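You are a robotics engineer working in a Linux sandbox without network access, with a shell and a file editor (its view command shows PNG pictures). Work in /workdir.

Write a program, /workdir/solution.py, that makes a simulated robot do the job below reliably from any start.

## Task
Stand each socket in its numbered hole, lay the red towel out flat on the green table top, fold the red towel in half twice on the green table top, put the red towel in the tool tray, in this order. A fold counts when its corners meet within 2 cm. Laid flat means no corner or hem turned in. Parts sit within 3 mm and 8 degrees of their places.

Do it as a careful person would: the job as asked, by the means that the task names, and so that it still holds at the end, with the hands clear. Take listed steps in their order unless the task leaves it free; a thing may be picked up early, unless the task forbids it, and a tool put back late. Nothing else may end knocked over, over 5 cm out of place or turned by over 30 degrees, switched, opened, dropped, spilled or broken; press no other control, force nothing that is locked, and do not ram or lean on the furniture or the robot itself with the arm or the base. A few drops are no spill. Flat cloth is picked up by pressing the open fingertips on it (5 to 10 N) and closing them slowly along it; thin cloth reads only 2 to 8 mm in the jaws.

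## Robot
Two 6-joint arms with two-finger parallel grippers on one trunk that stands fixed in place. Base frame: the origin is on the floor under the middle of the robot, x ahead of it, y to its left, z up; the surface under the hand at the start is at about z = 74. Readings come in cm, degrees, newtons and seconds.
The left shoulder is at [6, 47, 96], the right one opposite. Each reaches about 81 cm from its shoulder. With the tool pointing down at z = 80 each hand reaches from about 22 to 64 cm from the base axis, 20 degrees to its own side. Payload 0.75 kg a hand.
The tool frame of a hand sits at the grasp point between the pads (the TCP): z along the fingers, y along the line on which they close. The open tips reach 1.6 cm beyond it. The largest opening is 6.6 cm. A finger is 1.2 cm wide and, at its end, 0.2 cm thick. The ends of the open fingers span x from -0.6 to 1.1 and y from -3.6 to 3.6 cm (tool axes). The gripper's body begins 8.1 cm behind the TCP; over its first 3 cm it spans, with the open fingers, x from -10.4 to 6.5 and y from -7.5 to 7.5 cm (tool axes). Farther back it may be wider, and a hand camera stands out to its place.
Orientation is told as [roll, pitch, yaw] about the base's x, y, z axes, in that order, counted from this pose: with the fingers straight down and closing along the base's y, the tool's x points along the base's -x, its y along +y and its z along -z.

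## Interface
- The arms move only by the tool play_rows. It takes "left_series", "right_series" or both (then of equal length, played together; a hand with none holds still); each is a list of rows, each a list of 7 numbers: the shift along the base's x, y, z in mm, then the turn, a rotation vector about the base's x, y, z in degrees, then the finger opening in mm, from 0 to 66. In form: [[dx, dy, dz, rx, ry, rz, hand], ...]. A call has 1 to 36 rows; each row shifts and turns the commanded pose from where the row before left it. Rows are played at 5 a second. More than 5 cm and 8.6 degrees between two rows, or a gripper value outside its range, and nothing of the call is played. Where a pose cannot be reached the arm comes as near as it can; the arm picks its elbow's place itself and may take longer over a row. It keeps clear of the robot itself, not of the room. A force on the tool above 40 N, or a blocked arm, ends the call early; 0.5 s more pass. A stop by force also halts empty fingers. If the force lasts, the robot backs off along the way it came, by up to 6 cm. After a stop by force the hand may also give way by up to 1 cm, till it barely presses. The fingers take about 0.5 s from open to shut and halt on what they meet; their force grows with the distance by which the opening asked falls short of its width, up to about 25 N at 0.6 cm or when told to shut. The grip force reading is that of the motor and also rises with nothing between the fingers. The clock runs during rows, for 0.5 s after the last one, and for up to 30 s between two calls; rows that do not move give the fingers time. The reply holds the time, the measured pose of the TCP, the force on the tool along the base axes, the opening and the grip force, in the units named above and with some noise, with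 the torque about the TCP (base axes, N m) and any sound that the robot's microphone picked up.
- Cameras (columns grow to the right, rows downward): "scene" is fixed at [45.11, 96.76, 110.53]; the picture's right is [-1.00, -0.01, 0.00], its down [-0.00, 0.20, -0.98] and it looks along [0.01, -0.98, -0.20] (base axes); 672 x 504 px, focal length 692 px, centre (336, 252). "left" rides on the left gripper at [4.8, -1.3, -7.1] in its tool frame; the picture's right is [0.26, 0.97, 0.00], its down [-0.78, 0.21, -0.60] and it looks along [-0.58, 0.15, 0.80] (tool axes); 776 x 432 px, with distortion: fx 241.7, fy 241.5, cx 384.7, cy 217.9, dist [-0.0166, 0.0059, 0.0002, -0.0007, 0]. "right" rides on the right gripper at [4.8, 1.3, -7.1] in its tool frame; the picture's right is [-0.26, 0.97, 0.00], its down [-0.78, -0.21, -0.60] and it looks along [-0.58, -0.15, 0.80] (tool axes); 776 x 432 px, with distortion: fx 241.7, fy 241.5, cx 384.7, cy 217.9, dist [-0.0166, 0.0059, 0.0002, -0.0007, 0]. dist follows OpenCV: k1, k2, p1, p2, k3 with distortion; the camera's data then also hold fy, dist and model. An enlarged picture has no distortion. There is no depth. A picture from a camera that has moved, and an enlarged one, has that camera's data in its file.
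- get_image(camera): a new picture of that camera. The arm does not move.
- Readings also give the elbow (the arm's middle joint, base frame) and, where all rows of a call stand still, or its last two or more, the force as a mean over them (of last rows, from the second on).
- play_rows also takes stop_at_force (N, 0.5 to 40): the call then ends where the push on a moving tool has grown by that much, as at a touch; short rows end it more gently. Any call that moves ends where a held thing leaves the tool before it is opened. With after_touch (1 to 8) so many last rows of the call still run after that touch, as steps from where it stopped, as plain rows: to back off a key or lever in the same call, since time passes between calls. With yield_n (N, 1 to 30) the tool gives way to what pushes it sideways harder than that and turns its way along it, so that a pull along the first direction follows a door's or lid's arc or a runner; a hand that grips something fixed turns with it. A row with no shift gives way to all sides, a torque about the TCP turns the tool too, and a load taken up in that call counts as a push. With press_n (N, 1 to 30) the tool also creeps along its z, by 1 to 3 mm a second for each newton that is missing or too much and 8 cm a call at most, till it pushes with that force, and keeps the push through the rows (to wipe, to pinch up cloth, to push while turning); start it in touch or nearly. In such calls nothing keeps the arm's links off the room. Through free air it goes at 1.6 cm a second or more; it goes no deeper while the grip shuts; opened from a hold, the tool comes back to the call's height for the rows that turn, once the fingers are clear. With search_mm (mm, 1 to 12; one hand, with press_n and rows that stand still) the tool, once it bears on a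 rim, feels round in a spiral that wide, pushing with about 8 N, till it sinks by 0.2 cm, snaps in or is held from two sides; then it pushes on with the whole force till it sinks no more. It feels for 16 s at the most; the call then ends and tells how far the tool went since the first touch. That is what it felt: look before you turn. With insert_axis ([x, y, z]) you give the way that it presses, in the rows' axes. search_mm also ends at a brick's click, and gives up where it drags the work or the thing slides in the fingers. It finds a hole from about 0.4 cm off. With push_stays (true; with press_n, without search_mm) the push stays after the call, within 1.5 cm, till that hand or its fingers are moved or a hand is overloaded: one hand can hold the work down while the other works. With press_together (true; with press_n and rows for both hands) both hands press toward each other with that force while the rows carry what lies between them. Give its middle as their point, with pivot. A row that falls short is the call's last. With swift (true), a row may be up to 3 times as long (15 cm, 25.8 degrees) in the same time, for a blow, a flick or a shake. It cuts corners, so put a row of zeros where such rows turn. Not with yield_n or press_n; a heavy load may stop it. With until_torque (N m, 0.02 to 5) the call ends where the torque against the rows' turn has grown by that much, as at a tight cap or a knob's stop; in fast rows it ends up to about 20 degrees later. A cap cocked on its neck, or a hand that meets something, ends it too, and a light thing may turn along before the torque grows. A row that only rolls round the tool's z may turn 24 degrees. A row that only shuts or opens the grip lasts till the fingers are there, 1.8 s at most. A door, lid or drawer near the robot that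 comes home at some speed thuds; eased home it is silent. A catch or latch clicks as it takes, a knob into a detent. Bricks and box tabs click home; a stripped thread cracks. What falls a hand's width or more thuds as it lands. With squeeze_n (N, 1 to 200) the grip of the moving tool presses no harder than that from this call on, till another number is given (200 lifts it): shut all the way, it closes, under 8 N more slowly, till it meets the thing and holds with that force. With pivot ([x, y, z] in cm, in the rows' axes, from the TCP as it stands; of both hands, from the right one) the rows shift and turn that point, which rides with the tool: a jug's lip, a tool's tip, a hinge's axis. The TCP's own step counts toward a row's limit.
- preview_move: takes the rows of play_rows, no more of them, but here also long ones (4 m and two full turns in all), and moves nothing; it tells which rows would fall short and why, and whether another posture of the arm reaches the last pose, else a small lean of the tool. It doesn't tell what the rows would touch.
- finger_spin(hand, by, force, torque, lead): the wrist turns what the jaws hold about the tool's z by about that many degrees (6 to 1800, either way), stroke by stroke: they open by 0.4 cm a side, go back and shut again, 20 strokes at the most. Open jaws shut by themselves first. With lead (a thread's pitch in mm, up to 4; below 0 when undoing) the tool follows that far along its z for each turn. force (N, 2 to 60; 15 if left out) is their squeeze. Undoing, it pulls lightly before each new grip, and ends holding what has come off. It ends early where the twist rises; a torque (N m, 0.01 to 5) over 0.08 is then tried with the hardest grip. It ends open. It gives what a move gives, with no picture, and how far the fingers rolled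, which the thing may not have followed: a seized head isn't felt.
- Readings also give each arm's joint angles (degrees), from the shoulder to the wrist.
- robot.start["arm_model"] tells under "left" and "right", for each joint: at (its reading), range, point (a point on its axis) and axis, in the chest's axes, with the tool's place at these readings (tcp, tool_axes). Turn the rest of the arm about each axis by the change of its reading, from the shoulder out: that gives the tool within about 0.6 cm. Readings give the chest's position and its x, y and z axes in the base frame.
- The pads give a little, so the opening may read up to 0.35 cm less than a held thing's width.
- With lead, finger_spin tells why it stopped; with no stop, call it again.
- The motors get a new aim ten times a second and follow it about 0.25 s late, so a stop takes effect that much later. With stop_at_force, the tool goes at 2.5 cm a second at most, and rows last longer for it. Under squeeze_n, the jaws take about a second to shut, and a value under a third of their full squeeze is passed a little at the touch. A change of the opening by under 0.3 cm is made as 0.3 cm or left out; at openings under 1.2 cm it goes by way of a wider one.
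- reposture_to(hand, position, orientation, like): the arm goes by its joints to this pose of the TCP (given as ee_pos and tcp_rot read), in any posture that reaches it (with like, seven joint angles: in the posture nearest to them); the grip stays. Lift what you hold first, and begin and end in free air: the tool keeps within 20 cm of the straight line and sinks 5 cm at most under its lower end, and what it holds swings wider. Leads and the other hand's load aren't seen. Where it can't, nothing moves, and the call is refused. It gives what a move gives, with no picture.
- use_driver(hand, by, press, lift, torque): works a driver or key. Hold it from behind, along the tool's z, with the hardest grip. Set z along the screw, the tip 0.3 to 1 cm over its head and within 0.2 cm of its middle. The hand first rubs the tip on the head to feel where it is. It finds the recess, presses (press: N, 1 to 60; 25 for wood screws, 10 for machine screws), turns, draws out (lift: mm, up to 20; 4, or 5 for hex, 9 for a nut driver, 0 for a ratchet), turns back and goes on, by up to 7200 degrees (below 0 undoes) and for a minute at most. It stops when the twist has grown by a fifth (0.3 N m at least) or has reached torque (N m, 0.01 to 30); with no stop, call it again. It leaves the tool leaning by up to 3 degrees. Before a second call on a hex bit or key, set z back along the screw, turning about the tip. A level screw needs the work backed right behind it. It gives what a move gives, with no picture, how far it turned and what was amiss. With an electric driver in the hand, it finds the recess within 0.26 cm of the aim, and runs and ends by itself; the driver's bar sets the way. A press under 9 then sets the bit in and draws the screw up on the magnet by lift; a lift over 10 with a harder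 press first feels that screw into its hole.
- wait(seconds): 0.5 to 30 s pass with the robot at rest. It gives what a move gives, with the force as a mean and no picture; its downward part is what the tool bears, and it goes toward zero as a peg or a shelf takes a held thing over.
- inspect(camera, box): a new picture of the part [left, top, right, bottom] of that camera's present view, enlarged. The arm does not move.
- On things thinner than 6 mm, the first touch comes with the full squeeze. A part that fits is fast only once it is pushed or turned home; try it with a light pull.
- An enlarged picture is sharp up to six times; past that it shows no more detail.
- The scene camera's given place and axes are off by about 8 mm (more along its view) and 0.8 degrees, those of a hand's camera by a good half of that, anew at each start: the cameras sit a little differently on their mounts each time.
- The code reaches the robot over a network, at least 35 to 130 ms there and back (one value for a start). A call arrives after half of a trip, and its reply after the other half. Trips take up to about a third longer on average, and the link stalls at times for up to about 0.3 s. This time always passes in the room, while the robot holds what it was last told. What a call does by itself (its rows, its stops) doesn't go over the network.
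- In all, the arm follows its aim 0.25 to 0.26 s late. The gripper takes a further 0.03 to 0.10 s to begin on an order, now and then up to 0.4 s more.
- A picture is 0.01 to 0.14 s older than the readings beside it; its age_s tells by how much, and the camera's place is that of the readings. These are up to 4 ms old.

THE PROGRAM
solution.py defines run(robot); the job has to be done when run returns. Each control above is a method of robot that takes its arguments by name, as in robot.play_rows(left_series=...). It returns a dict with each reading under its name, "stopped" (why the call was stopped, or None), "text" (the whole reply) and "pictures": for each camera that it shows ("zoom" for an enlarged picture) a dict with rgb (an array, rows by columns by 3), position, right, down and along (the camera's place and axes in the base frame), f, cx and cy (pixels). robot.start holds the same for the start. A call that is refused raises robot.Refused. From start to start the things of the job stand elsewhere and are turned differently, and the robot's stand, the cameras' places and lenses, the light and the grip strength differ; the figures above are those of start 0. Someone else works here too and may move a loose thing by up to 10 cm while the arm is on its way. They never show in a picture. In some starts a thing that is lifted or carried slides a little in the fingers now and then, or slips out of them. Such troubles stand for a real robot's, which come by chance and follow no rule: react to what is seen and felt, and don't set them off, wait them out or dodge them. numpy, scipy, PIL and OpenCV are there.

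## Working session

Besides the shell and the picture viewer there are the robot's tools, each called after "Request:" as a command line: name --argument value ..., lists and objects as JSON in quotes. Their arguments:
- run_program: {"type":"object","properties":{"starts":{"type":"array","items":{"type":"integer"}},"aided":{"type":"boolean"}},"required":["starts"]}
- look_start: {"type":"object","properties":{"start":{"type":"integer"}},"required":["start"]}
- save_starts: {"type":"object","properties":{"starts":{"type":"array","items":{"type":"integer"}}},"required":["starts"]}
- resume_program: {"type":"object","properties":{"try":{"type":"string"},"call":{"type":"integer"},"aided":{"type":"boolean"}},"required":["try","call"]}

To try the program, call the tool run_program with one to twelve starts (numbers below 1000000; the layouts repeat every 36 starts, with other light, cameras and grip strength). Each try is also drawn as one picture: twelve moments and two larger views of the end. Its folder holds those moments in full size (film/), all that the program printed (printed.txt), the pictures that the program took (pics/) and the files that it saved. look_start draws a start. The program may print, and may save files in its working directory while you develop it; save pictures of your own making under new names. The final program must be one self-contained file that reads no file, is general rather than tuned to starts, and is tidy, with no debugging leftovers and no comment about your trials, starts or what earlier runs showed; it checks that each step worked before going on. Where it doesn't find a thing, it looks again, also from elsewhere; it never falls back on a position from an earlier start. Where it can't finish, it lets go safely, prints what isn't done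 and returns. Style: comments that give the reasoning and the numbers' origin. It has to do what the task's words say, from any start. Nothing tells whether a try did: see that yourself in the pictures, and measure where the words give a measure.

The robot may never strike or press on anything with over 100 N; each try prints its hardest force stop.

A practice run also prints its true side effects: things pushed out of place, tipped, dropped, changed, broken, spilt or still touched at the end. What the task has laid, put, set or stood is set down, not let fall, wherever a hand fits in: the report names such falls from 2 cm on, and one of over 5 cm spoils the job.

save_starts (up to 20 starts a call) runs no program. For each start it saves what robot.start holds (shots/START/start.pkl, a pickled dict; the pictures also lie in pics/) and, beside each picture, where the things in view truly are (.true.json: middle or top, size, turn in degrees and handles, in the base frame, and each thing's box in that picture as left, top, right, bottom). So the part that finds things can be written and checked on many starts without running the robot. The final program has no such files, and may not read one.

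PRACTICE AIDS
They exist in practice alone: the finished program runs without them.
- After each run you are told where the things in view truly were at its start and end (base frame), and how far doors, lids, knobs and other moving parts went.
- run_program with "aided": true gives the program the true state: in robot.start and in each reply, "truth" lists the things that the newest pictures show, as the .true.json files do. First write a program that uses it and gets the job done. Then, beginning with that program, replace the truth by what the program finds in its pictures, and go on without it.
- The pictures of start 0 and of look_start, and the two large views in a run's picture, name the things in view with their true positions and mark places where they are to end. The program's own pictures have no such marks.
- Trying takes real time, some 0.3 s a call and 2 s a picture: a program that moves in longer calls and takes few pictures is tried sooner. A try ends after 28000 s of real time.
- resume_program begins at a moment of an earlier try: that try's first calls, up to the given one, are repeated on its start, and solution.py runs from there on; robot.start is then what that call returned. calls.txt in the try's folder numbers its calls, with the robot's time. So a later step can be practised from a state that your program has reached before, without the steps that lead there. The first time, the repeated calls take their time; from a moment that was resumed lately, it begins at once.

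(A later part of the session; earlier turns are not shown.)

```bash
cd /workdir; ls; ls dev runs; wc -l dev/*.py
```

```text
dev
pics
runs
shots
solution.py
start0
tab.py
v
dev:
ba.py
ba2.py
ba_10.pkl
ba_23.pkl
build.sh
devlib.py
e1.py
e2.py
e3.py
e4.py
e5.py
err_10.pkl
err_23.pkl
fit.py
hooks.py
kin.py
lag.py
mont.py
p1_core.py
p2_vision.py
p3_sockets.py
t_cal.py
t_col.py
t_geo.py
t_ins.py
t_lag.py
t_lay.py
t_plan.py
t_sock.py
t_v1.py
x0.py

runs:
002_start1
004_start4
005_start4
006_start10
006_start23
007_start1
007_start10
007_start2
007_start27
007_start28
007_start4
007_start5
007_start9
    77 dev/ba.py
    51 dev/ba2.py
    39 dev/devlib.py
    22 dev/e1.py
    32 dev/e2.py
    24 dev/e3.py
    92 dev/e4.py
    12 dev/e5.py
    31 dev/fit.py
    38 dev/hooks.py
    38 dev/kin.py
    24 dev/lag.py
    16 dev/mont.py
   524 dev/p1_core.py
   276 dev/p2_vision.py
   359 dev/p3_sockets.py
    25 dev/t_cal.py
    19 dev/t_col.py
    27 dev/t_geo.py
    31 dev/t_ins.py
    17 dev/t_lag.py
    23 dev/t_lay.py
    27 dev/t_plan.py
    10 dev/t_sock.py
    10 dev/t_v1.py
    50 dev/x0.py
  1894 total
```

```bash
cd /workdir/dev; cat p1_core.py
```

```text
"""Sockets into their block; then the towel: laid flat, folded twice and put in the tray.

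Lengths are in cm in the base frame and angles in radians, unless a name says otherwise.
"""
import itertools

import cv2
import numpy as np
from scipy import ndimage, optimize
from scipy.spatial.transform import Rotation

TABLE = 74.0                  # height of the table top (robot description)
UP = np.array([0.0, 0.0, 1.0])
DEG = np.pi / 180
FULL_OPEN = 6.6               # largest opening of the jaws
TIP = 1.6                     # the fingertips reach this far beyond the TCP


class Trouble(Exception):
    """A step cannot be done; the message says which."""


# ---------------------------------------------------------------------------- geometry

def turn(vector):
    """Rotation matrix of a rotation vector."""
    return cv2.Rodrigues(np.asarray(vector, float))[0]


def turn_of(matrix):
    """Rotation vector of a rotation matrix."""
    return Rotation.from_matrix(matrix).as_rotvec()


def about_y(angle):
    c, s = np.cos(angle), np.sin(angle)
    return np.array([[c, 0, s], [0, 1, 0], [-s, 0, c]])


def about_z(angle):
    c, s = np.cos(angle), np.sin(angle)
    return np.array([[c, -s, 0], [s, c, 0], [0, 0, 1]])


def hand_axes(heading, tilt=0.0):
    """Tool axes with level jaws, the fingers leaning from straight down by tilt toward heading."""
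    return about_z(heading) @ about_y(np.pi - tilt)


def wrap(angle):
    return (angle + np.pi) % (2 * np.pi) - np.pi


def norm(vector):
    return np.linalg.norm(vector, axis=-1)


def unit(vector):
    return vector / np.maximum(norm(vector), 1e-9)[..., None]


def direction(angle):
    return np.array([np.cos(angle), np.sin(angle)])


def bearing(vector):
    return np.arctan2(vector[1], vector[0])


def left_of(vector):
    return np.array([-vector[1], vector[0]])


def at_height(points, z):
    """Points of the plan view (x, y), given the height z."""
    points = np.asarray(points, float)[..., :2]
    return np.concatenate([points, np.full(points.shape[:-1] + (1,), z)], -1)


def between(a, b, share):
    """The pose that lies this share of the way from pose a to pose b; a pose is (place, axes)."""
    return a[0] + share * (b[0] - a[0]), turn(share * turn_of(b[1] @ a[1].T)) @ a[1]


# ---------------------------------------------------------------------------- arms

# Link lengths and the crank in the upper arm, from the joint points of arm_model.
UPPER_ARM, FOREARM, HAND, CRANK = 30.585, 30.0, 19.97, 11.23 * DEG
MOVING_JOINTS = [0, 1, 3, 4, 5, 6]      # the third of the seven joints that are read is a dummy
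# Half the dead band of each joint: a joint that turns back stands still until its aim has moved
# by twice this. Measured by stepping the tool to and fro and comparing aim and reading.
DEAD_BAND = np.array([0.12, 0.5, 0.5, 0.05, 0.28, 0.05]) * DEG
# To lift the arm, the shoulder needs this much more for each cm that the hand is out.
LIFT_BAND = np.array([0, 0.03, 0, 0, 0, 0]) * DEG
# Corners of the hand in the tool's axes, from the robot description: the bases of the fingers,
# the bracket on its back, the camera, and the wrist.
HAND_CORNERS = np.array([[x, side * y, z] for side in (-1, 1) for x, y, z in (
    (-1.5, 7.0, -8.1), (1.5, 7.0, -8.1), (-1.5, 7.0, -11.1), (1.5, 7.0, -11.1), (-10.4, 2.5, -8.1),
    (-10.4, 2.5, -13.0), (6.5, 3.5, -7.0), (6.5, 3.5, -11.1), (4.0, 4.0, -22.0), (-4.0, 4.0, -22.0))])


class Arm:
    """Kinematics of one arm. Its joint readings are off by constant angles, and its camera sits
    a little off its given place; calibrate() finds both, and all poses here are true ones."""

    def __init__(self, name, start):
        model = start["arm_model"][name]
        self.name = name
        self.side = 1 if name == "left" else -1
        self.shoulder = np.array(model["point"][1]) + start["chest position"]
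        self.range = np.array(model["range"])[MOVING_JOINTS] * DEG
        # The left arm counts its three rolling joints the other way round.
        self.signs = np.array([-self.side, 1, 1, -self.side, 1, -self.side])
        self.read = np.array(model["at"])[MOVING_JOINTS] * DEG * self.signs
        place, axes = self.forward(self.read)
        picture = start["pictures"][name]
        self.given_mount = (axes.T @ (picture["position"] - place), axes.T @ picture_axes(picture))
        self.balance = colour_balance(picture["rgb"])
        self.errors = np.zeros(12)      # joint offsets, then shift and turn of the camera
        self.lead = np.zeros(6)         # how far each joint's aim is ahead of the joint
        self.asked = FULL_OPEN
        self.opening = start[name + "_opening"]
        self.force = np.zeros(3)

    def forward(self, q):
        upper, fore = q[1] + CRANK, q[1] + q[2]
        out = UPPER_ARM * np.sin(upper) + FOREARM * np.sin(fore)
        up = UPPER_ARM * np.cos(upper) + FOREARM * np.cos(fore)
        axes = about_z(q[0]) @ about_y(fore) @ about_z(q[3]) @ about_y(q[4]) @ about_z(q[5])
        wrist = self.shoulder + [out * np.cos(q[0]), out * np.sin(q[0]), up]
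        return wrist + HAND * axes[:, 2], axes

    def inverse(self, pose, near=None):
        """Joint angles with the elbow up; a pose out of reach gives a straight elbow."""
        place, axes = pose
        wrist = place - HAND * axes[:, 2] - self.shoulder
        span = norm(wrist)
        bend = np.arccos(np.clip((span ** 2 - UPPER_ARM ** 2 - FOREARM ** 2)
                                 / (2 * UPPER_ARM * FOREARM), -1, 1))
        upper = (np.arctan2(np.hypot(wrist[0], wrist[1]), wrist[2])
                 - np.arctan2(FOREARM * np.sin(bend), UPPER_ARM + FOREARM * np.cos(bend)))
        waist = bearing(wrist)
        m = (about_z(waist) @ about_y(upper + bend)).T @ axes
        q = np.array([waist, upper - CRANK, bend + CRANK, np.arctan2(m[1, 2], m[0, 2]),
                      np.arccos(np.clip(m[2, 2], -1, 1)), np.arctan2(m[2, 1], -m[2, 0])])
        if near is None:
            return q
        # The wrist has a second, flipped posture; an arm under way stays in the nearer one.
        flipped = q * [1, 1, 1, 1, -1, 1] + [0, 0, 0, np.pi, 0, np.pi]
        return near + min(wrap(q - near), wrap(flipped - near), key=norm)

    def margin(self, pose):
        """The angle by which the joints stay inside their useful ranges at this pose. The elbow
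        keeps 14 degrees off straight and the wrist 15, as small steps need large turns there."""
        q = self.inverse(pose) - self.errors[:6]
        low, high = self.range.T.copy()
        low[2], low[4] = CRANK + 14 * DEG, 15 * DEG
        low[3], high[3] = -100 * DEG, 100 * DEG
        return min((q - low).min(), (high - q).min()) - 2 * DEG

    def pose(self):
        return self.forward(self.read + self.errors[:6])

    def tip(self):
        place, axes = self.pose()
        return place + TIP * axes[:, 2]

    def camera(self, read, errors=None):
        errors = self.errors if errors is None else errors
        place, axes = self.forward(read + errors[:6])
        shift, mount = self.given_mount
        return place + axes @ (shift + errors[6:9]), axes @ turn(errors[9:]) @ mount

    def radial(self, point):
        """The heading from the shoulder to a point."""
        return bearing(np.asarray(point)[:2] - self.shoulder[:2])

    def within_band(self, lead, joints):
        out = norm(self.forward(joints)[0][:2] - self.shoulder[:2])
        return np.clip(lead, -DEAD_BAND - LIFT_BAND * out, DEAD_BAND)

    def take(self, reply, aim=None):
        """Note a reply's readings. aim: the last row's joint angles and their lead."""
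        name = self.name
        axes = Rotation.from_euler("xyz", reply[name + "_tcp_rot"], degrees=True).as_matrix()
        coarse = np.array(reply[name + "_joint angles"])[MOVING_JOINTS] * DEG * self.signs
        fine = self.inverse((np.array(reply[name + "_ee_pos"]), axes @ hand_axes(0)), coarse)
        # The pose is read more finely than the joints, but fixes them badly near a singularity.
        read = fine if np.abs(fine - coarse).max() < 0.4 * DEG else coarse
        joints, lead = aim or (self.read, self.lead)
        # A joint that has followed its aim is at the edge of its band, wherever it came to rest.
        followed = (read - self.read) * np.sign(lead) > 0.15 * DEG
        lead = np.where(followed & (np.abs(lead) >= DEAD_BAND), lead, joints + lead - read)
        if "commanded pose is now the measured one" in (reply.get("stopped") or ""):
            lead = np.zeros(6)
        self.lead, self.read = self.within_band(lead, read), read
        self.opening = reply[name + "_opening"]
        self.force = np.array(reply[name + "_wrist_force"])

    def rows(self, poses):
        """Rows that lead through these poses, each joint's aim led across its dead band."""
        path = [self.read]
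        for pose in poses:
            path.append(self.inverse(pose, path[-1] + self.errors[:6]) - self.errors[:6])
        # A joint is worth leading across its band only where it has a tenth of a degree to go.
        moving = np.ptp(path, axis=0) > 0.1 * DEG
        lead, rows = self.lead, []
        before = self.forward(self.read + lead)
        for joints, goal in zip(path, path[1:]):
            lead = self.within_band(lead + 20 * moving * (goal - joints), goal)
            after = self.forward(goal + lead)
            rows.append((np.r_[10 * (after[0] - before[0]), turn_of(after[1] @ before[1].T) / DEG], (goal, lead)))
            before = after
        return rows

    def steered(self, point, target, axes):
        """The pose near axes that takes a point of the hand (in the tool's axes) to target with
        the elbow still. In a short way down the elbow hardly turns, so its dead band would show in
        full as a side step; the wrist, with half the band and half the lever, stands in for it."""
        joints = self.read + self.errors[:6]

        def pose(steps):
            return self.forward(joints + np.insert(steps, 2, 0))

        def misfit(steps):
            place, turned = pose(steps)
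            return np.r_[(place + turned @ point - target) / 0.01, turn_of(turned @ axes.T) / DEG]

        return pose(optimize.least_squares(misfit, np.zeros(5)).x)


class Rig:
    """The robot: moves, grips and pictures, all in true poses."""

    def __init__(self, robot):
        self.robot = robot
        self.left, self.right = Arm("left", robot.start), Arm("right", robot.start)
        self.arms = (self.left, self.right)
        self.wall = -np.inf             # y of the wall at the table's right end, once it is seen

    def wall_gap(self, pose):
        return (pose[0] + HAND_CORNERS @ pose[1].T)[:, 1].min() - self.wall

    def fits(self, arm, *poses):
        """How freely an arm takes these poses: its least margin, where a cm beyond the first to
        the wall counts like 5 degrees in a joint. Below zero it cannot take them."""
        return min(min(arm.margin(pose), (self.wall_gap(pose) - 1) * 5 * DEG) for pose in poses)

    def way(self, start, goal, height):
        """Waypoints that rise to height, cross over, keeping off the wall, and come down."""
        ends = [(at_height(place, max(place[2], height)), axes) for place, axes in (start, goal)]
        across = [between(*ends, share) for share in np.linspace(0, 1, 7)]
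        across[1:-1] = [(place + [0, max(0, 1.5 - self.wall_gap((place, axes))), 0], axes) for place, axes in across[1:-1]]
        return across + [goal]

    def travel(self, arm, goal, height=84.0, **options):
        return self.go(arm, *self.way(arm.pose(), goal, height), **options)

    def play(self, rows, openings, **options):
        """Play rows ({arm: [(step, aim), ...]}) with an opening for each; True if none stopped."""
        count = len(next(iter(rows.values())))
        for first in range(0, count, 36):
            part = slice(first, first + 36)
            series = {arm.name + "_series": [[*map(float, step), 10 * float(opening)] for
                                             (step, _), opening in zip(rows[arm][part], openings[arm][part])]
                      for arm in rows}
            reply = self.robot.play_rows(**series, **options)
            for arm in self.arms:
                arm.take(reply, rows[arm][part][-1][1] if arm in rows else None)
            for arm in rows:
                arm.asked = openings[arm][part][-1]
            if reply["stopped"] or any("out of reach" in key for key in reply):
                return False
        return True

    def move(self, paths, speed=16.0, openings=None, rest=0, **options):
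        """Move arms together along their waypoints ({arm: [pose, ...]}, equally many), at up to
        speed (cm/s), easing in and out; then stand for rest rows."""
        paths = {arm: [arm.pose()] + list(path) for arm, path in paths.items()}
        # Legs are timed by the slower hand; 30 degrees a second stays inside a row's limit.
        legs = np.max([[max(norm(b[0] - a[0]) / speed, norm(turn_of(b[1] @ a[1].T)) / (30 * DEG))
                        for a, b in zip(path, path[1:])] for path in paths.values()], axis=0)
        marks = np.r_[0, np.cumsum(legs + 1e-6)]
        count = int(np.ceil(marks[-1] * 5))
        pace = np.ones(1) if count <= 1 else np.r_[0.5, np.ones(count - 1), 0.35]
        where = np.interp(np.cumsum(pace) / pace.sum() * marks[-1], marks, np.arange(len(marks)))
        where = np.r_[where, np.full(rest, where[-1])]
        legs = np.minimum(where.astype(int), len(marks) - 2)
        rows = {arm: arm.rows([between(path[i], path[i + 1], w - i) for i, w in zip(legs, where)])
                for arm, path in paths.items()}
        rows = within_row_limits(rows)
        count = len(next(iter(rows.values())))
        openings = {arm: [(openings or {}).get(arm, arm.asked)] * count for arm in paths}
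        return self.play(rows, openings, **options)

    def go(self, arm, *path, opening=None, **options):
        return self.move({arm: path}, openings=None if opening is None else {arm: opening}, **options)

    def settle(self, goals, within=0.15, tries=3):
        """Correct what friction left of the last move, until each TCP is at its goal."""
        for _ in range(tries):
            off = {arm: [goal] for arm, goal in goals.items() if norm(arm.pose()[0] - goal[0]) > within}
            if not off:
                return True
            self.move(off, speed=5)
        return all(norm(arm.pose()[0] - goal[0]) <= 2 * within for arm, goal in goals.items())

    def jaws(self, openings, **options):
        """Stand still and take the jaws through these openings ({arm: [cm, ...]})."""
        rows = {arm: [(np.zeros(6), None)] * len(steps) for arm, steps in openings.items()}
        return self.play(rows, openings, **options)

    def look(self, arm):
        return View(self.robot.get_image(camera=arm.name)["pictures"][arm.name], arm)


def within_row_limits(rows):
    """Split the rows that would pass the limit of 5 cm and 8.6 degrees."""
    split = {arm: [] for arm in rows}
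    for group in zip(*rows.values()):
        parts = 1 + int(max(max(norm(step[:3]) / 49, norm(step[3:]) / 8.5) for step, _ in group))
        for arm, (step, aim) in zip(rows, group):
            split[arm] += [(step / parts, aim)] * parts
    return split


# ---------------------------------------------------------------------------- pictures

def picture_axes(picture):
    u, _, vt = np.linalg.svd(np.array([picture["right"], picture["down"], picture["along"]]).T)
    return u @ vt


def hsv(rgb):
    """Hue in degrees (-180 to 180, red at 0), saturation and brightness (0 to 1)."""
    smooth = cv2.GaussianBlur(rgb.astype(np.float32) / 255, (0, 0), 0.7)
    hue, saturation, value = cv2.split(cv2.cvtColor(smooth, cv2.COLOR_RGB2HSV))
    return np.where(hue > 180, hue - 360, hue), saturation, value


def colour_balance(rgb):
    """Gains that undo a camera's colour cast, by giving the table top one fixed green."""
    hue, saturation, value = hsv(rgb)
    table = (hue > 75) & (saturation > 0.2) & (value > 0.15)
    if table.mean() < 0.01:
        return np.ones(3)
    return np.array([0.70, 1.0, 0.76]) / np.median(rgb[table] / rgb[table][:, 1:2], axis=0)


class Plan:
    """A grid over the table, onto which pictures are redrawn as if seen from straight above.
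    Rows run along x and columns along y."""

    def __init__(self, low, high, cell):
        self.low, self.cell = np.array(low, float), cell
        self.points = np.stack(np.meshgrid(np.arange(low[0], high[0], cell),
                                           np.arange(low[1], high[1], cell), indexing="ij"), -1)

    @classmethod
    def around(cls, centre, radius, cell):
        return cls(np.asarray(centre)[:2] - radius, np.asarray(centre)[:2] + radius, cell)

    def place(self, row_column):
        return self.low + self.cell * np.asarray(row_column, float)

    def sample(self, image, points):
        index = (np.asarray(points)[..., :2] - self.low) / self.cell
        return ndimage.map_coordinates(image.astype(np.float32), np.moveaxis(index, -1, 0), order=1)


class View:
    """A hand camera's picture. It keeps the joint readings, so its pose follows the calibration."""

    def __init__(self, picture, arm):
        self.arm, self.rgb, self.opening = arm, picture["rgb"], arm.opening
        self.focal = np.array([picture["f"], picture.get("fy", picture["f"])])
        self.centre = np.array([picture["cx"], picture["cy"]])
        self.dist = np.array(picture.get("dist", np.zeros(5)), float)
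        shift, mount = arm.given_mount
        axes = picture_axes(picture) @ mount.T
        self.read = arm.inverse((picture["position"] - axes @ shift, axes), arm.read)

    def pose(self):
        return self.arm.camera(self.read)

    def pixels(self, points):
        """Where points appear; those behind the camera are put far outside the picture."""
        place, axes = self.pose()
        local = (points - place) @ axes
        depth = np.maximum(local[..., 2], 1e-3)
        x, y = local[..., 0] / depth, local[..., 1] / depth
        r2 = np.minimum(x * x + y * y, 6)
        k1, k2, p1, p2, k3 = self.dist
        gain = 1 + r2 * (k1 + r2 * (k2 + r2 * k3))
        bent = np.stack([x * gain + 2 * p1 * x * y + p2 * (r2 + 2 * x * x),
                         y * gain + 2 * p2 * x * y + p1 * (r2 + 2 * y * y)], -1)
        return np.where(local[..., 2:] > 0.5, bent * self.focal + self.centre, -1e4)

    def sights(self, pixels):
        """Lines of sight through pixels, in the camera's axes, with depth 1."""
        matrix = np.array([[self.focal[0], 0, self.centre[0]], [0, self.focal[1], self.centre[1]], [0, 0, 1]])
        flat = cv2.undistortPoints(np.array(pixels, float).reshape(-1, 1, 2), matrix, self.dist)
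        return at_height(flat.reshape(-1, 2), 1.0)

    def from_above(self, plan, z, image=None):
        """The picture (or an image of its size) redrawn on the level z."""
        pixels = self.pixels(at_height(plan.points, z)).astype(np.float32)
        return cv2.remap(self.rgb if image is None else image, pixels, None, cv2.INTER_LINEAR)

    def sees(self, plan, z, slant):
        """Which points of a plan lie no farther out than slant times the camera's height over z."""
        camera = self.pose()[0]
        return norm(plan.points - camera[:2]) < slant * (camera[2] - z)

    def colours(self):
        return hsv(self.rgb * self.arm.balance)

    def green(self):
        hue, saturation, value = self.colours()
        return ((hue > 75) | (hue < -175)) & (saturation > 0.16) & (value > 0.07)

    def red(self):
        hue, saturation, value = self.colours()
        return (hue > -25) & (hue < 17) & (saturation > 0.35) & (value > 0.06)


def disc(radius):
    size = 2 * int(round(radius)) + 1
    return cv2.getStructuringElement(cv2.MORPH_ELLIPSE, (size, size))


# ---------------------------------------------------------------------------- calibration

def table_marks(view):
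    """Stains of the table top in a view: their places, lines of sight and SIFT descriptors."""
    camera = view.pose()[0]
    # Beyond 2.4 times the camera's height (25 degrees above the table) the stains smear.
    reach = min(2.4 * (camera[2] - TABLE), 50)
    plan = Plan.around(camera, reach, 0.15)
    green = view.from_above(plan, TABLE, view.green().astype(np.uint8))
    green = cv2.morphologyEx(green, cv2.MORPH_CLOSE, disc(3)) & (norm(plan.points - camera[:2]) < reach)
    green = cv2.erode(green, disc(4))
    weight = green.astype(np.float32)
    light = np.log(view.from_above(plan, TABLE)[..., 1].astype(np.float32) + 5)
    # Taking out the local mean takes out shadows and the exposure.
    light -= cv2.blur(light * weight, (35, 35)) / (cv2.blur(weight, (35, 35)) + 1e-3)
    image = np.clip(128 + 400 * light * weight, 0, 255).astype(np.uint8)
    keys, descriptors = cv2.SIFT_create(1200, contrastThreshold=0.02).detectAndCompute(image, green)
    if len(keys) < 12:
        return None
    places = plan.place([key.pt[::-1] for key in keys])
    return places, view.sights(view.pixels(at_height(places, TABLE))), descriptors


def shared_marks(a, b):
    """Lines of sight of up to 60 stains that two views both show."""
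    pairs = np.array([(m.queryIdx, m.trainIdx) for m, n in cv2.BFMatcher().knnMatch(a[2], b[2], k=2)
                      if m.distance < 0.8 * n.distance]).reshape(-1, 2)
    # 6 degrees of error in both views part a stain's two places by less than 14 cm.
    pairs = pairs[norm(a[0][pairs[:, 0]] - b[0][pairs[:, 1]]) < 14]
    if len(pairs) < 12:
        return None
    _, good = cv2.findHomography(a[0][pairs[:, 0]], b[0][pairs[:, 1]], cv2.RANSAC, 0.25)
    if good is None or good.sum() < 12:
        return None
    pairs = pairs[good.ravel() > 0]
    pairs = pairs[np.linspace(0, len(pairs) - 1, min(60, len(pairs))).astype(int)]
    return a[1][pairs[:, 0]], b[1][pairs[:, 1]]


class Calibration:
    """Finds both arms' errors: with the right ones, every stain of the table top lies at one and
    the same place in all pictures that show it."""

    # Expected sizes of the errors, from the robot description: joints, camera shift, camera turn.
    SPREAD = np.tile([3 * DEG] * 6 + [0.6] * 3 + [0.5 * DEG] * 3, 2)

    def __init__(self, rig):
        self.arms, self.views, self.marks, self.links = rig.arms, [], [], []
        self.doubt = np.diag(self.SPREAD ** 2)

    def add(self, view):
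        marks = table_marks(view)
        if marks is None:
            return
        for other, known in enumerate(self.marks):
            shared = shared_marks(marks, known)
            if shared is not None:
                self.links.append((len(self.views), other, *shared))
        self.views.append(view)
        self.marks.append(marks)

    def misfit(self, errors):
        """In pixels, how far each stain seen in one view falls from where the other view has it."""
        own = dict(zip(self.arms, errors.reshape(2, 12)))
        poses = [view.arm.camera(view.read, own[view.arm]) for view in self.views]
        misses = []
        for i, j, a, b in self.links:
            for (p, axes), (q, other_axes), here, there in ((poses[i], poses[j], a, b), (poses[j], poses[i], b, a)):
                rays = here @ axes.T
                local = (p + rays * (TABLE - p[2]) / rays[:, 2:] - q) @ other_axes
                misses.append(local[:, :2] / local[:, 2:] - there[:, :2])
        return np.concatenate(misses) * self.views[0].focal[0]

    def solve(self):
        """Gauss-Newton steps that trust large misses less and less; gives the median miss."""
        if not self.links:
            return np.inf
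        errors = np.concatenate([arm.errors for arm in self.arms])
        for _ in range(10):
            miss = self.misfit(errors)
            scale = max(1.0, 2 * np.median(norm(miss)))
            weight = np.repeat(1 / (1 + (norm(miss) / scale) ** 2), 2)
            slopes = np.array([(self.misfit(errors + step) - miss).ravel() / 1e-3
                               for step in np.diag(1e-3 * self.SPREAD)])
            normal = (slopes * weight) @ slopes.T + np.eye(24)
            step = np.linalg.solve(normal, slopes @ (weight * miss.ravel()) + errors / self.SPREAD)
            errors = errors - step * self.SPREAD
            if np.abs(step).max() < 0.01:
                break
        for arm, own in zip(self.arms, errors.reshape(2, 12)):
            arm.errors = own
        self.doubt = np.linalg.inv(normal) * np.outer(self.SPREAD, self.SPREAD)
        return np.median(norm(self.misfit(errors)))
```

```bash
cd /workdir/dev; cat p2_vision.py
```

```text
from p1_core import *  # dev


# ---------------------------------------------------------------------------- finding the hard things

# The parts, measured in close pictures. Sockets and holes go from the 13 to the 27.
SOCKET_NAMES = (13, 17, 19, 22, 27)
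SOCKET_WIDTHS = np.array([2.16, 2.42, 2.70, 3.08, 3.72])
SOCKET_HEIGHT, CHAMFER = 3.8, 0.1
BLOCK_SIZE, BLOCK_TOP, HOLE_DEPTH = np.array([24.0, 6.2]), TABLE + 2.6, 1.6
HOLES = np.array([[-9.78, 0.7], [-5.61, 0.7], [-1.15, 0.7], [3.61, 0.7], [8.86, 0.7]])
HOLE_WIDTHS = np.array([2.28, 2.55, 2.83, 3.19, 3.82])
TRAY_SIZE, TRAY_FLOOR, TRAY_RIM = np.array([28.5, 22.5]), TABLE + 0.4, TABLE + 2.2


# The part of the room that the hands can work in.
BENCH_LOW, BENCH_HIGH = (20, -70), (95, 45)


def placed(pose, points):
    """Points of a thing's own plan, put where the thing lies; its pose is (x, y, yaw)."""
    return pose[:2] + np.asarray(points, float) @ about_z(pose[2])[:2, :2].T


def own(pose, points):
    """The reverse of placed()."""
    return (np.asarray(points)[..., :2] - pose[:2]) @ about_z(pose[2])[:2, :2]


def beyond(pose, size, points):
    """How far points lie outside a rectangle; below zero inside it."""
    return (np.abs(own(pose, points)) - size / 2).max(-1)


def ring(radius, count=32):
    """Points round a circle, counterclockwise."""
    return radius * direction(np.arange(count) * 2 * np.pi / count).T


def border(size, step=0.5):
    """Points round a rectangle, counterclockwise."""
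    corners = np.array([[1, 1], [-1, 1], [-1, -1], [1, -1], [1, 1]]) * size / 2
    return np.concatenate([np.linspace(a, b, int(norm(b - a) / step), endpoint=False)
                           for a, b in zip(corners, corners[1:])])


def pieces(line, closed=True):
    """The short straight pieces of a line, each as its two ends."""
    return np.stack([line, np.roll(line, -1, 0)], 1)[:None if closed else -1]


def edge_profiles(view, image, outline, span):
    """Across each piece of an outline, from span pixels to its left to as many to its right: by
    how much the image falls (or, if it has colours, differs) within 2.5 pixels. Also gives the
    pieces' middles in the picture, their normals and the steps along these."""
    ends = view.pixels(outline)
    along = unit(ends[:, 1] - ends[:, 0])
    middles, normals = ends.mean(1), np.stack([-along[:, 1], along[:, 0]], -1)
    steps = np.arange(-span - 1.25, span + 1.3, 0.25)
    line = middles[:, None] + steps[:, None] * normals[:, None]
    profile = cv2.remap(image, line.astype(np.float32), None, cv2.INTER_CUBIC, borderValue=[np.nan] * 3)
    fall = np.nan_to_num(profile[:, :-10] - profile[:, 10:])
    return fall if image.ndim == 2 else norm(fall), middles, normals, steps[5:-5]


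def fit_outline(view, image, outline, start, spread, reach, least):
    """Lay a thing's outline(values) on the edges in a picture. Edges are sought within reach
    pixels, and count if the image falls by least there. spread tells how far each value may be
    expected from its start. Gives the values, and which pieces lie on an edge."""
    values, spread = np.array(start, float), np.array(spread, float)
    for span in (reach, max(reach / 2, 2), 2, 2):
        fall, middles, normals, steps = edge_profiles(view, image, outline(values), span)
        # The middle of the steepest stretch is steadier than its single steepest point.
        near = np.abs(steps - steps[fall.argmax(1), None]) <= 1.5
        share = near * np.maximum(fall - 0.7 * fall.max(1, keepdims=True), 0)
        goal = (middles * normals).sum(1) + share @ steps / (share.sum(1) + 1e-9)
        seen = (fall.max(1) > least) & (np.abs(steps[fall.argmax(1)]) < span - 0.1)

        def misses(trial):
            return (view.pixels(outline(trial)).mean(1) * normals).sum(1) - goal

        for scale in (span / 2, span / 4 + 0.2, 0.6):
            miss = misses(values)
            slopes = np.array([(misses(values + step) - miss) / 1e-3 for step in np.diag(1e-3 * spread)])
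            weight = seen / (1 + (miss / scale) ** 2)
            values = values - spread * np.linalg.solve((slopes * weight) @ slopes.T + np.eye(len(values)),
                                                       slopes @ (weight * miss) + (values - start) / spread)
    return values, seen & (np.abs(misses(values)) < 1.0)


def smooth_colours(view):
    return cv2.GaussianBlur((view.rgb * view.arm.balance / 255).astype(np.float32), (0, 0), 0.6)


def warmth(view):
    """Red less blue: high on wood and on the tray, about zero on the table, on steel and in holes."""
    colours = smooth_colours(view)
    return colours[..., 0] - colours[..., 2]


def wood_or_tray(view):
    """Wood (hue 29 to 36) and tray (39 to 50) are both far more saturated than the walls (0.3)."""
    hue, saturation, _ = view.colours()
    warm = warmth(view) * ((hue > 18) & (hue < 62) & (saturation > 0.42))
    # The holes are wood as well, but not half as bright as the top beside them.
    return (warm > 0.05) & (warm > 0.5 * cv2.dilate(cv2.blur(warm, (3, 3)), disc(14)))


def best_match(plan, image, pattern, radius, yaws):
    """The pose at which pattern(own points) agrees best with a plan view, and that score."""
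    count = int(radius / plan.cell)
    grid = plan.cell * np.stack(np.mgrid[-count:count + 1, -count:count + 1], -1)
    best = (-np.inf, None)
    for yaw in yaws:
        kernel = pattern(own(np.array([0, 0, yaw]), grid)).astype(np.float32)
        score = cv2.filter2D(image.astype(np.float32), -1, kernel, borderType=cv2.BORDER_CONSTANT)
        if score.max() > best[0]:
            best = score.max(), np.r_[plan.place(np.unravel_index(score.argmax(), score.shape)), yaw]
    return best[1], best[0]


def block_points(block, points):
    """Points of the block's top in space. Its pose goes on with the top's height and slopes as a
    picture shows them: they take up what the calibration has left of the camera's errors."""
    return at_height(placed(block, points), 0) + UP * (block[3] + points @ block[4:])[..., None]


def refine_block(view, block, empty, reach=0.8):
    """The block's pose from its edges, and how many cm of them agree with it. The edges are the
    rims of the empty holes, and those edges of the top that hide their side face."""
    camera, edge = view.pose()[0], pieces(border(BLOCK_SIZE))
    a, b = edge[:, 1] - edge[:, 0], own(block, camera) - edge[:, 0]
    lines = np.concatenate([edge[a[:, 0] * b[:, 1] - a[:, 1] * b[:, 0] > 0]]
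                           + [pieces(HOLES[i] + ring(HOLE_WIDTHS[i] / 2)[::-1]) for i in empty])
    pixels = reach * view.focal[0] / norm(at_height(block[:2], BLOCK_TOP) - camera)
    block, good = fit_outline(view, warmth(view), lambda pose: block_points(pose, lines),
                              np.r_[block[:4], 0, 0], (1, 1, 0.1, 0.1, 0.003, 0.003),
                              min(pixels, 14), 0.035)
    return block, norm(lines[good, 1] - lines[good, 0]).sum()


def find_block(views, empty):
    """The block: a strip of wood with a row of holes, with no wood or tray beside it."""
    plan = Plan(BENCH_LOW, BENCH_HIGH, 0.3)
    wood = np.max([view.from_above(plan, BLOCK_TOP, wood_or_tray(view).astype(np.float32))
                   * view.sees(plan, BLOCK_TOP, 2.6) for view in views], axis=0)

    def pattern(points):
        outside = beyond(np.zeros(3), BLOCK_SIZE, points)
        holes = [norm(points - hole) < width / 2 for hole, width in zip(HOLES, HOLE_WIDTHS)]
        top = (outside < 0) & ~np.any(holes, 0)
        bare = 0.5 * ((outside > 0) & (outside < 1.5)) + sum(holes[i] for i in empty)
        return top / top.sum() - 1.3 * bare / bare.sum()

    rough, _ = best_match(plan, wood, pattern, 14.5, np.arange(0, 360, 5) * DEG)
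    # The strip may be matched end for end, or one hole along, if fingers hide an end: edges decide.
    guesses = [np.r_[placed(rough, [shift, 0]), rough[2] + half, BLOCK_TOP]
               for shift in (0, -4.6, 4.6) for half in (0, np.pi)]
    block, length = max((refine_block(view, guess, empty) for view in views for guess in guesses),
                        key=lambda fit: fit[1])
    note('find_block', block, length)  # dev
    return block if length > 22 + 4 * len(empty) else None


def socket_outline(foot, axis, width, camera):
    """What a camera sees of a socket's outline: the top rim, both flanks and the foot's near half."""
    to_camera = camera - foot
    near = unit(to_camera - (to_camera @ axis) * axis)
    across = np.cross(axis, near)
    flank = np.arccos(min(width / 2 / (to_camera @ near), 1))

    def points(angles, heights, radius=width / 2):
        angles, heights = np.broadcast_arrays(angles, heights)
        return (foot + radius * (np.outer(np.cos(angles), near) + np.outer(np.sin(angles), across))
                + np.outer(heights, axis))

    front, low = np.linspace(-flank, flank, 19), np.linspace(0.2, 2.2, 11)
    lines = [points(np.linspace(0.8, 2 * np.pi - 0.8, 25), SOCKET_HEIGHT, width / 2 - CHAMFER),
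             points(front / 2, SOCKET_HEIGHT, width / 2 - CHAMFER)[::2], points(front, SOCKET_HEIGHT - CHAMFER)[::2],
             points(front, CHAMFER), points(flank, low), points(-flank, low)]
    return np.concatenate([pieces(line, closed=False) for line in lines])


def refine_socket(view, foot, axis, width, spread):
    """A socket near the fingers, from a guess: its foot, its axis and the share of its outline
    that was found. spread: how far it may be off along x, y and z, and turned in the jaws."""
    camera, image = view.pose()[0], smooth_colours(view)
    jaws = view.arm.forward(view.read + view.arm.errors[:6])[1][:, 1]

    def moved(values):
        turned = turn(jaws * values[3]) @ axis
        return foot + values[:3] + 0.8 * SOCKET_HEIGHT * (axis - turned), turned

    def outline(values):
        return socket_outline(*moved(values), width, camera)

    def score(values):
        # The root keeps a few strong edges of other things from outweighing the whole outline.
        return np.sqrt(edge_profiles(view, image, outline(values), 0)[0]).mean() - 0.002 * ((values / spread) ** 2).sum()

    values, trials = np.zeros(4), np.random.default_rng(0).normal(size=(250, 4))
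    for scale in (1.0, 0.4, 0.15):
        values = max([values, *(values + scale * trials * spread)], key=score)
    values, good = fit_outline(view, image, outline, values, spread, 2, 0.04)
    return *moved(values), good.mean()


def find_tray(views):
    """The tray's pose: the one large yellow patch."""
    plan = Plan(BENCH_LOW, BENCH_HIGH, 0.3)
    votes = 0
    for view in views:
        hue, saturation, value = view.colours()
        yellow = (hue > 36) & (hue < 62) & (saturation > 0.55) & (value > 0.08)
        votes += view.from_above(plan, TRAY_RIM, np.float32(yellow) - view.green()) * view.sees(plan, TRAY_RIM, 2.0)

    def pattern(points):
        outside = beyond(np.zeros(3), TRAY_SIZE, points)
        return ((outside < 0) * 2.0 - (outside < 2)) / (outside < 0).sum()

    tray, score = best_match(plan, np.clip(votes, -1, 1), pattern, 21, np.arange(0, 180, 3) * DEG)
    note('find_tray', tray, score)  # dev
    return tray if score > 0.5 else None


def find_wall(views):
    """The y at which the green top ends on the right, where a wall stands."""
    plan = Plan((30, -80), (80, -30), 0.25)
    green = np.max([view.from_above(plan, TABLE, np.uint8(view.green() & (view.colours()[1] > 0.22)))
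                    * view.sees(plan, TABLE, 2.0) for view in views], axis=0)
    green = cv2.morphologyEx(green, cv2.MORPH_OPEN, disc(3))
    # Things hide the edge in places, but never show green beyond it.
    return plan.place([0, np.percentile(green.argmax(1)[green.any(1)], 15)])[1]


def find_red(views, plan):
    """The points of a plan that the red towel covers or hides."""
    return plan.points[np.any([view.from_above(plan, TABLE + 1, np.uint8(view.red())) * view.sees(plan, TABLE, 2.0)
                               for view in views], axis=0)]


def socket_tops(view, top):
    """Tops of standing sockets at this height, as (x, y, width). Their sides mirror the tray, but
    their tops mirror the ceiling: each is a colourless disc with yellow all round."""
    camera = view.pose()[0]
    plan = Plan.around(camera, min(1.8 * (camera[2] - top), 35), 0.08)
    warm = warmth(view)
    # The second term in the divisor keeps the noise of black pixels from counting as colour.
    tint = warm / (view.colours()[2] + 0.25 * cv2.dilate(cv2.blur(warm, (5, 5)), disc(20)) + 0.01)
    plain = cv2.morphologyEx(view.from_above(plan, top, np.uint8(tint < 0.38)), cv2.MORPH_OPEN, disc(1))
    count, labels, stats, _ = cv2.connectedComponentsWithStats(plain)
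    found = []
    for label in range(1, count):
        if not 1.2 < stats[label, cv2.CC_STAT_AREA] * plan.cell ** 2 < 15:
            continue
        hull = cv2.convexHull(np.argwhere(labels == label))
        centre, radius = cv2.minEnclosingCircle(hull)
        if cv2.contourArea(hull) < 0.6 * np.pi * radius ** 2:
            continue
        guess = np.r_[plan.place(centre), 2 * np.sqrt(cv2.contourArea(hull) / np.pi) * plan.cell]
        circle, good = fit_outline(view, -tint, lambda c: at_height(pieces(c[:2] + ring(c[2] / 2)), top),
                                   guess, (0.5, 0.5, 0.5), 4, 0.15)
        if good.mean() > 0.6 and 1.6 < circle[2] < 4.2:
            found.append(circle)
    return found


def find_sockets(views, tray):
    """The sockets that stand in the tray, from the narrowest to the widest."""
    groups = []
    for view in views:
        for circle in socket_tops(view, TRAY_FLOOR + SOCKET_HEIGHT):
            if beyond(tray, TRAY_SIZE, circle) < 0:
                group = next((group for group in groups if norm(group[0][:2] - circle[:2]) < 1.2), None)
                groups.append([circle]) if group is None else group.append(circle)
    return sorted((np.median(group, axis=0) for group in groups), key=lambda circle: circle[2])
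```

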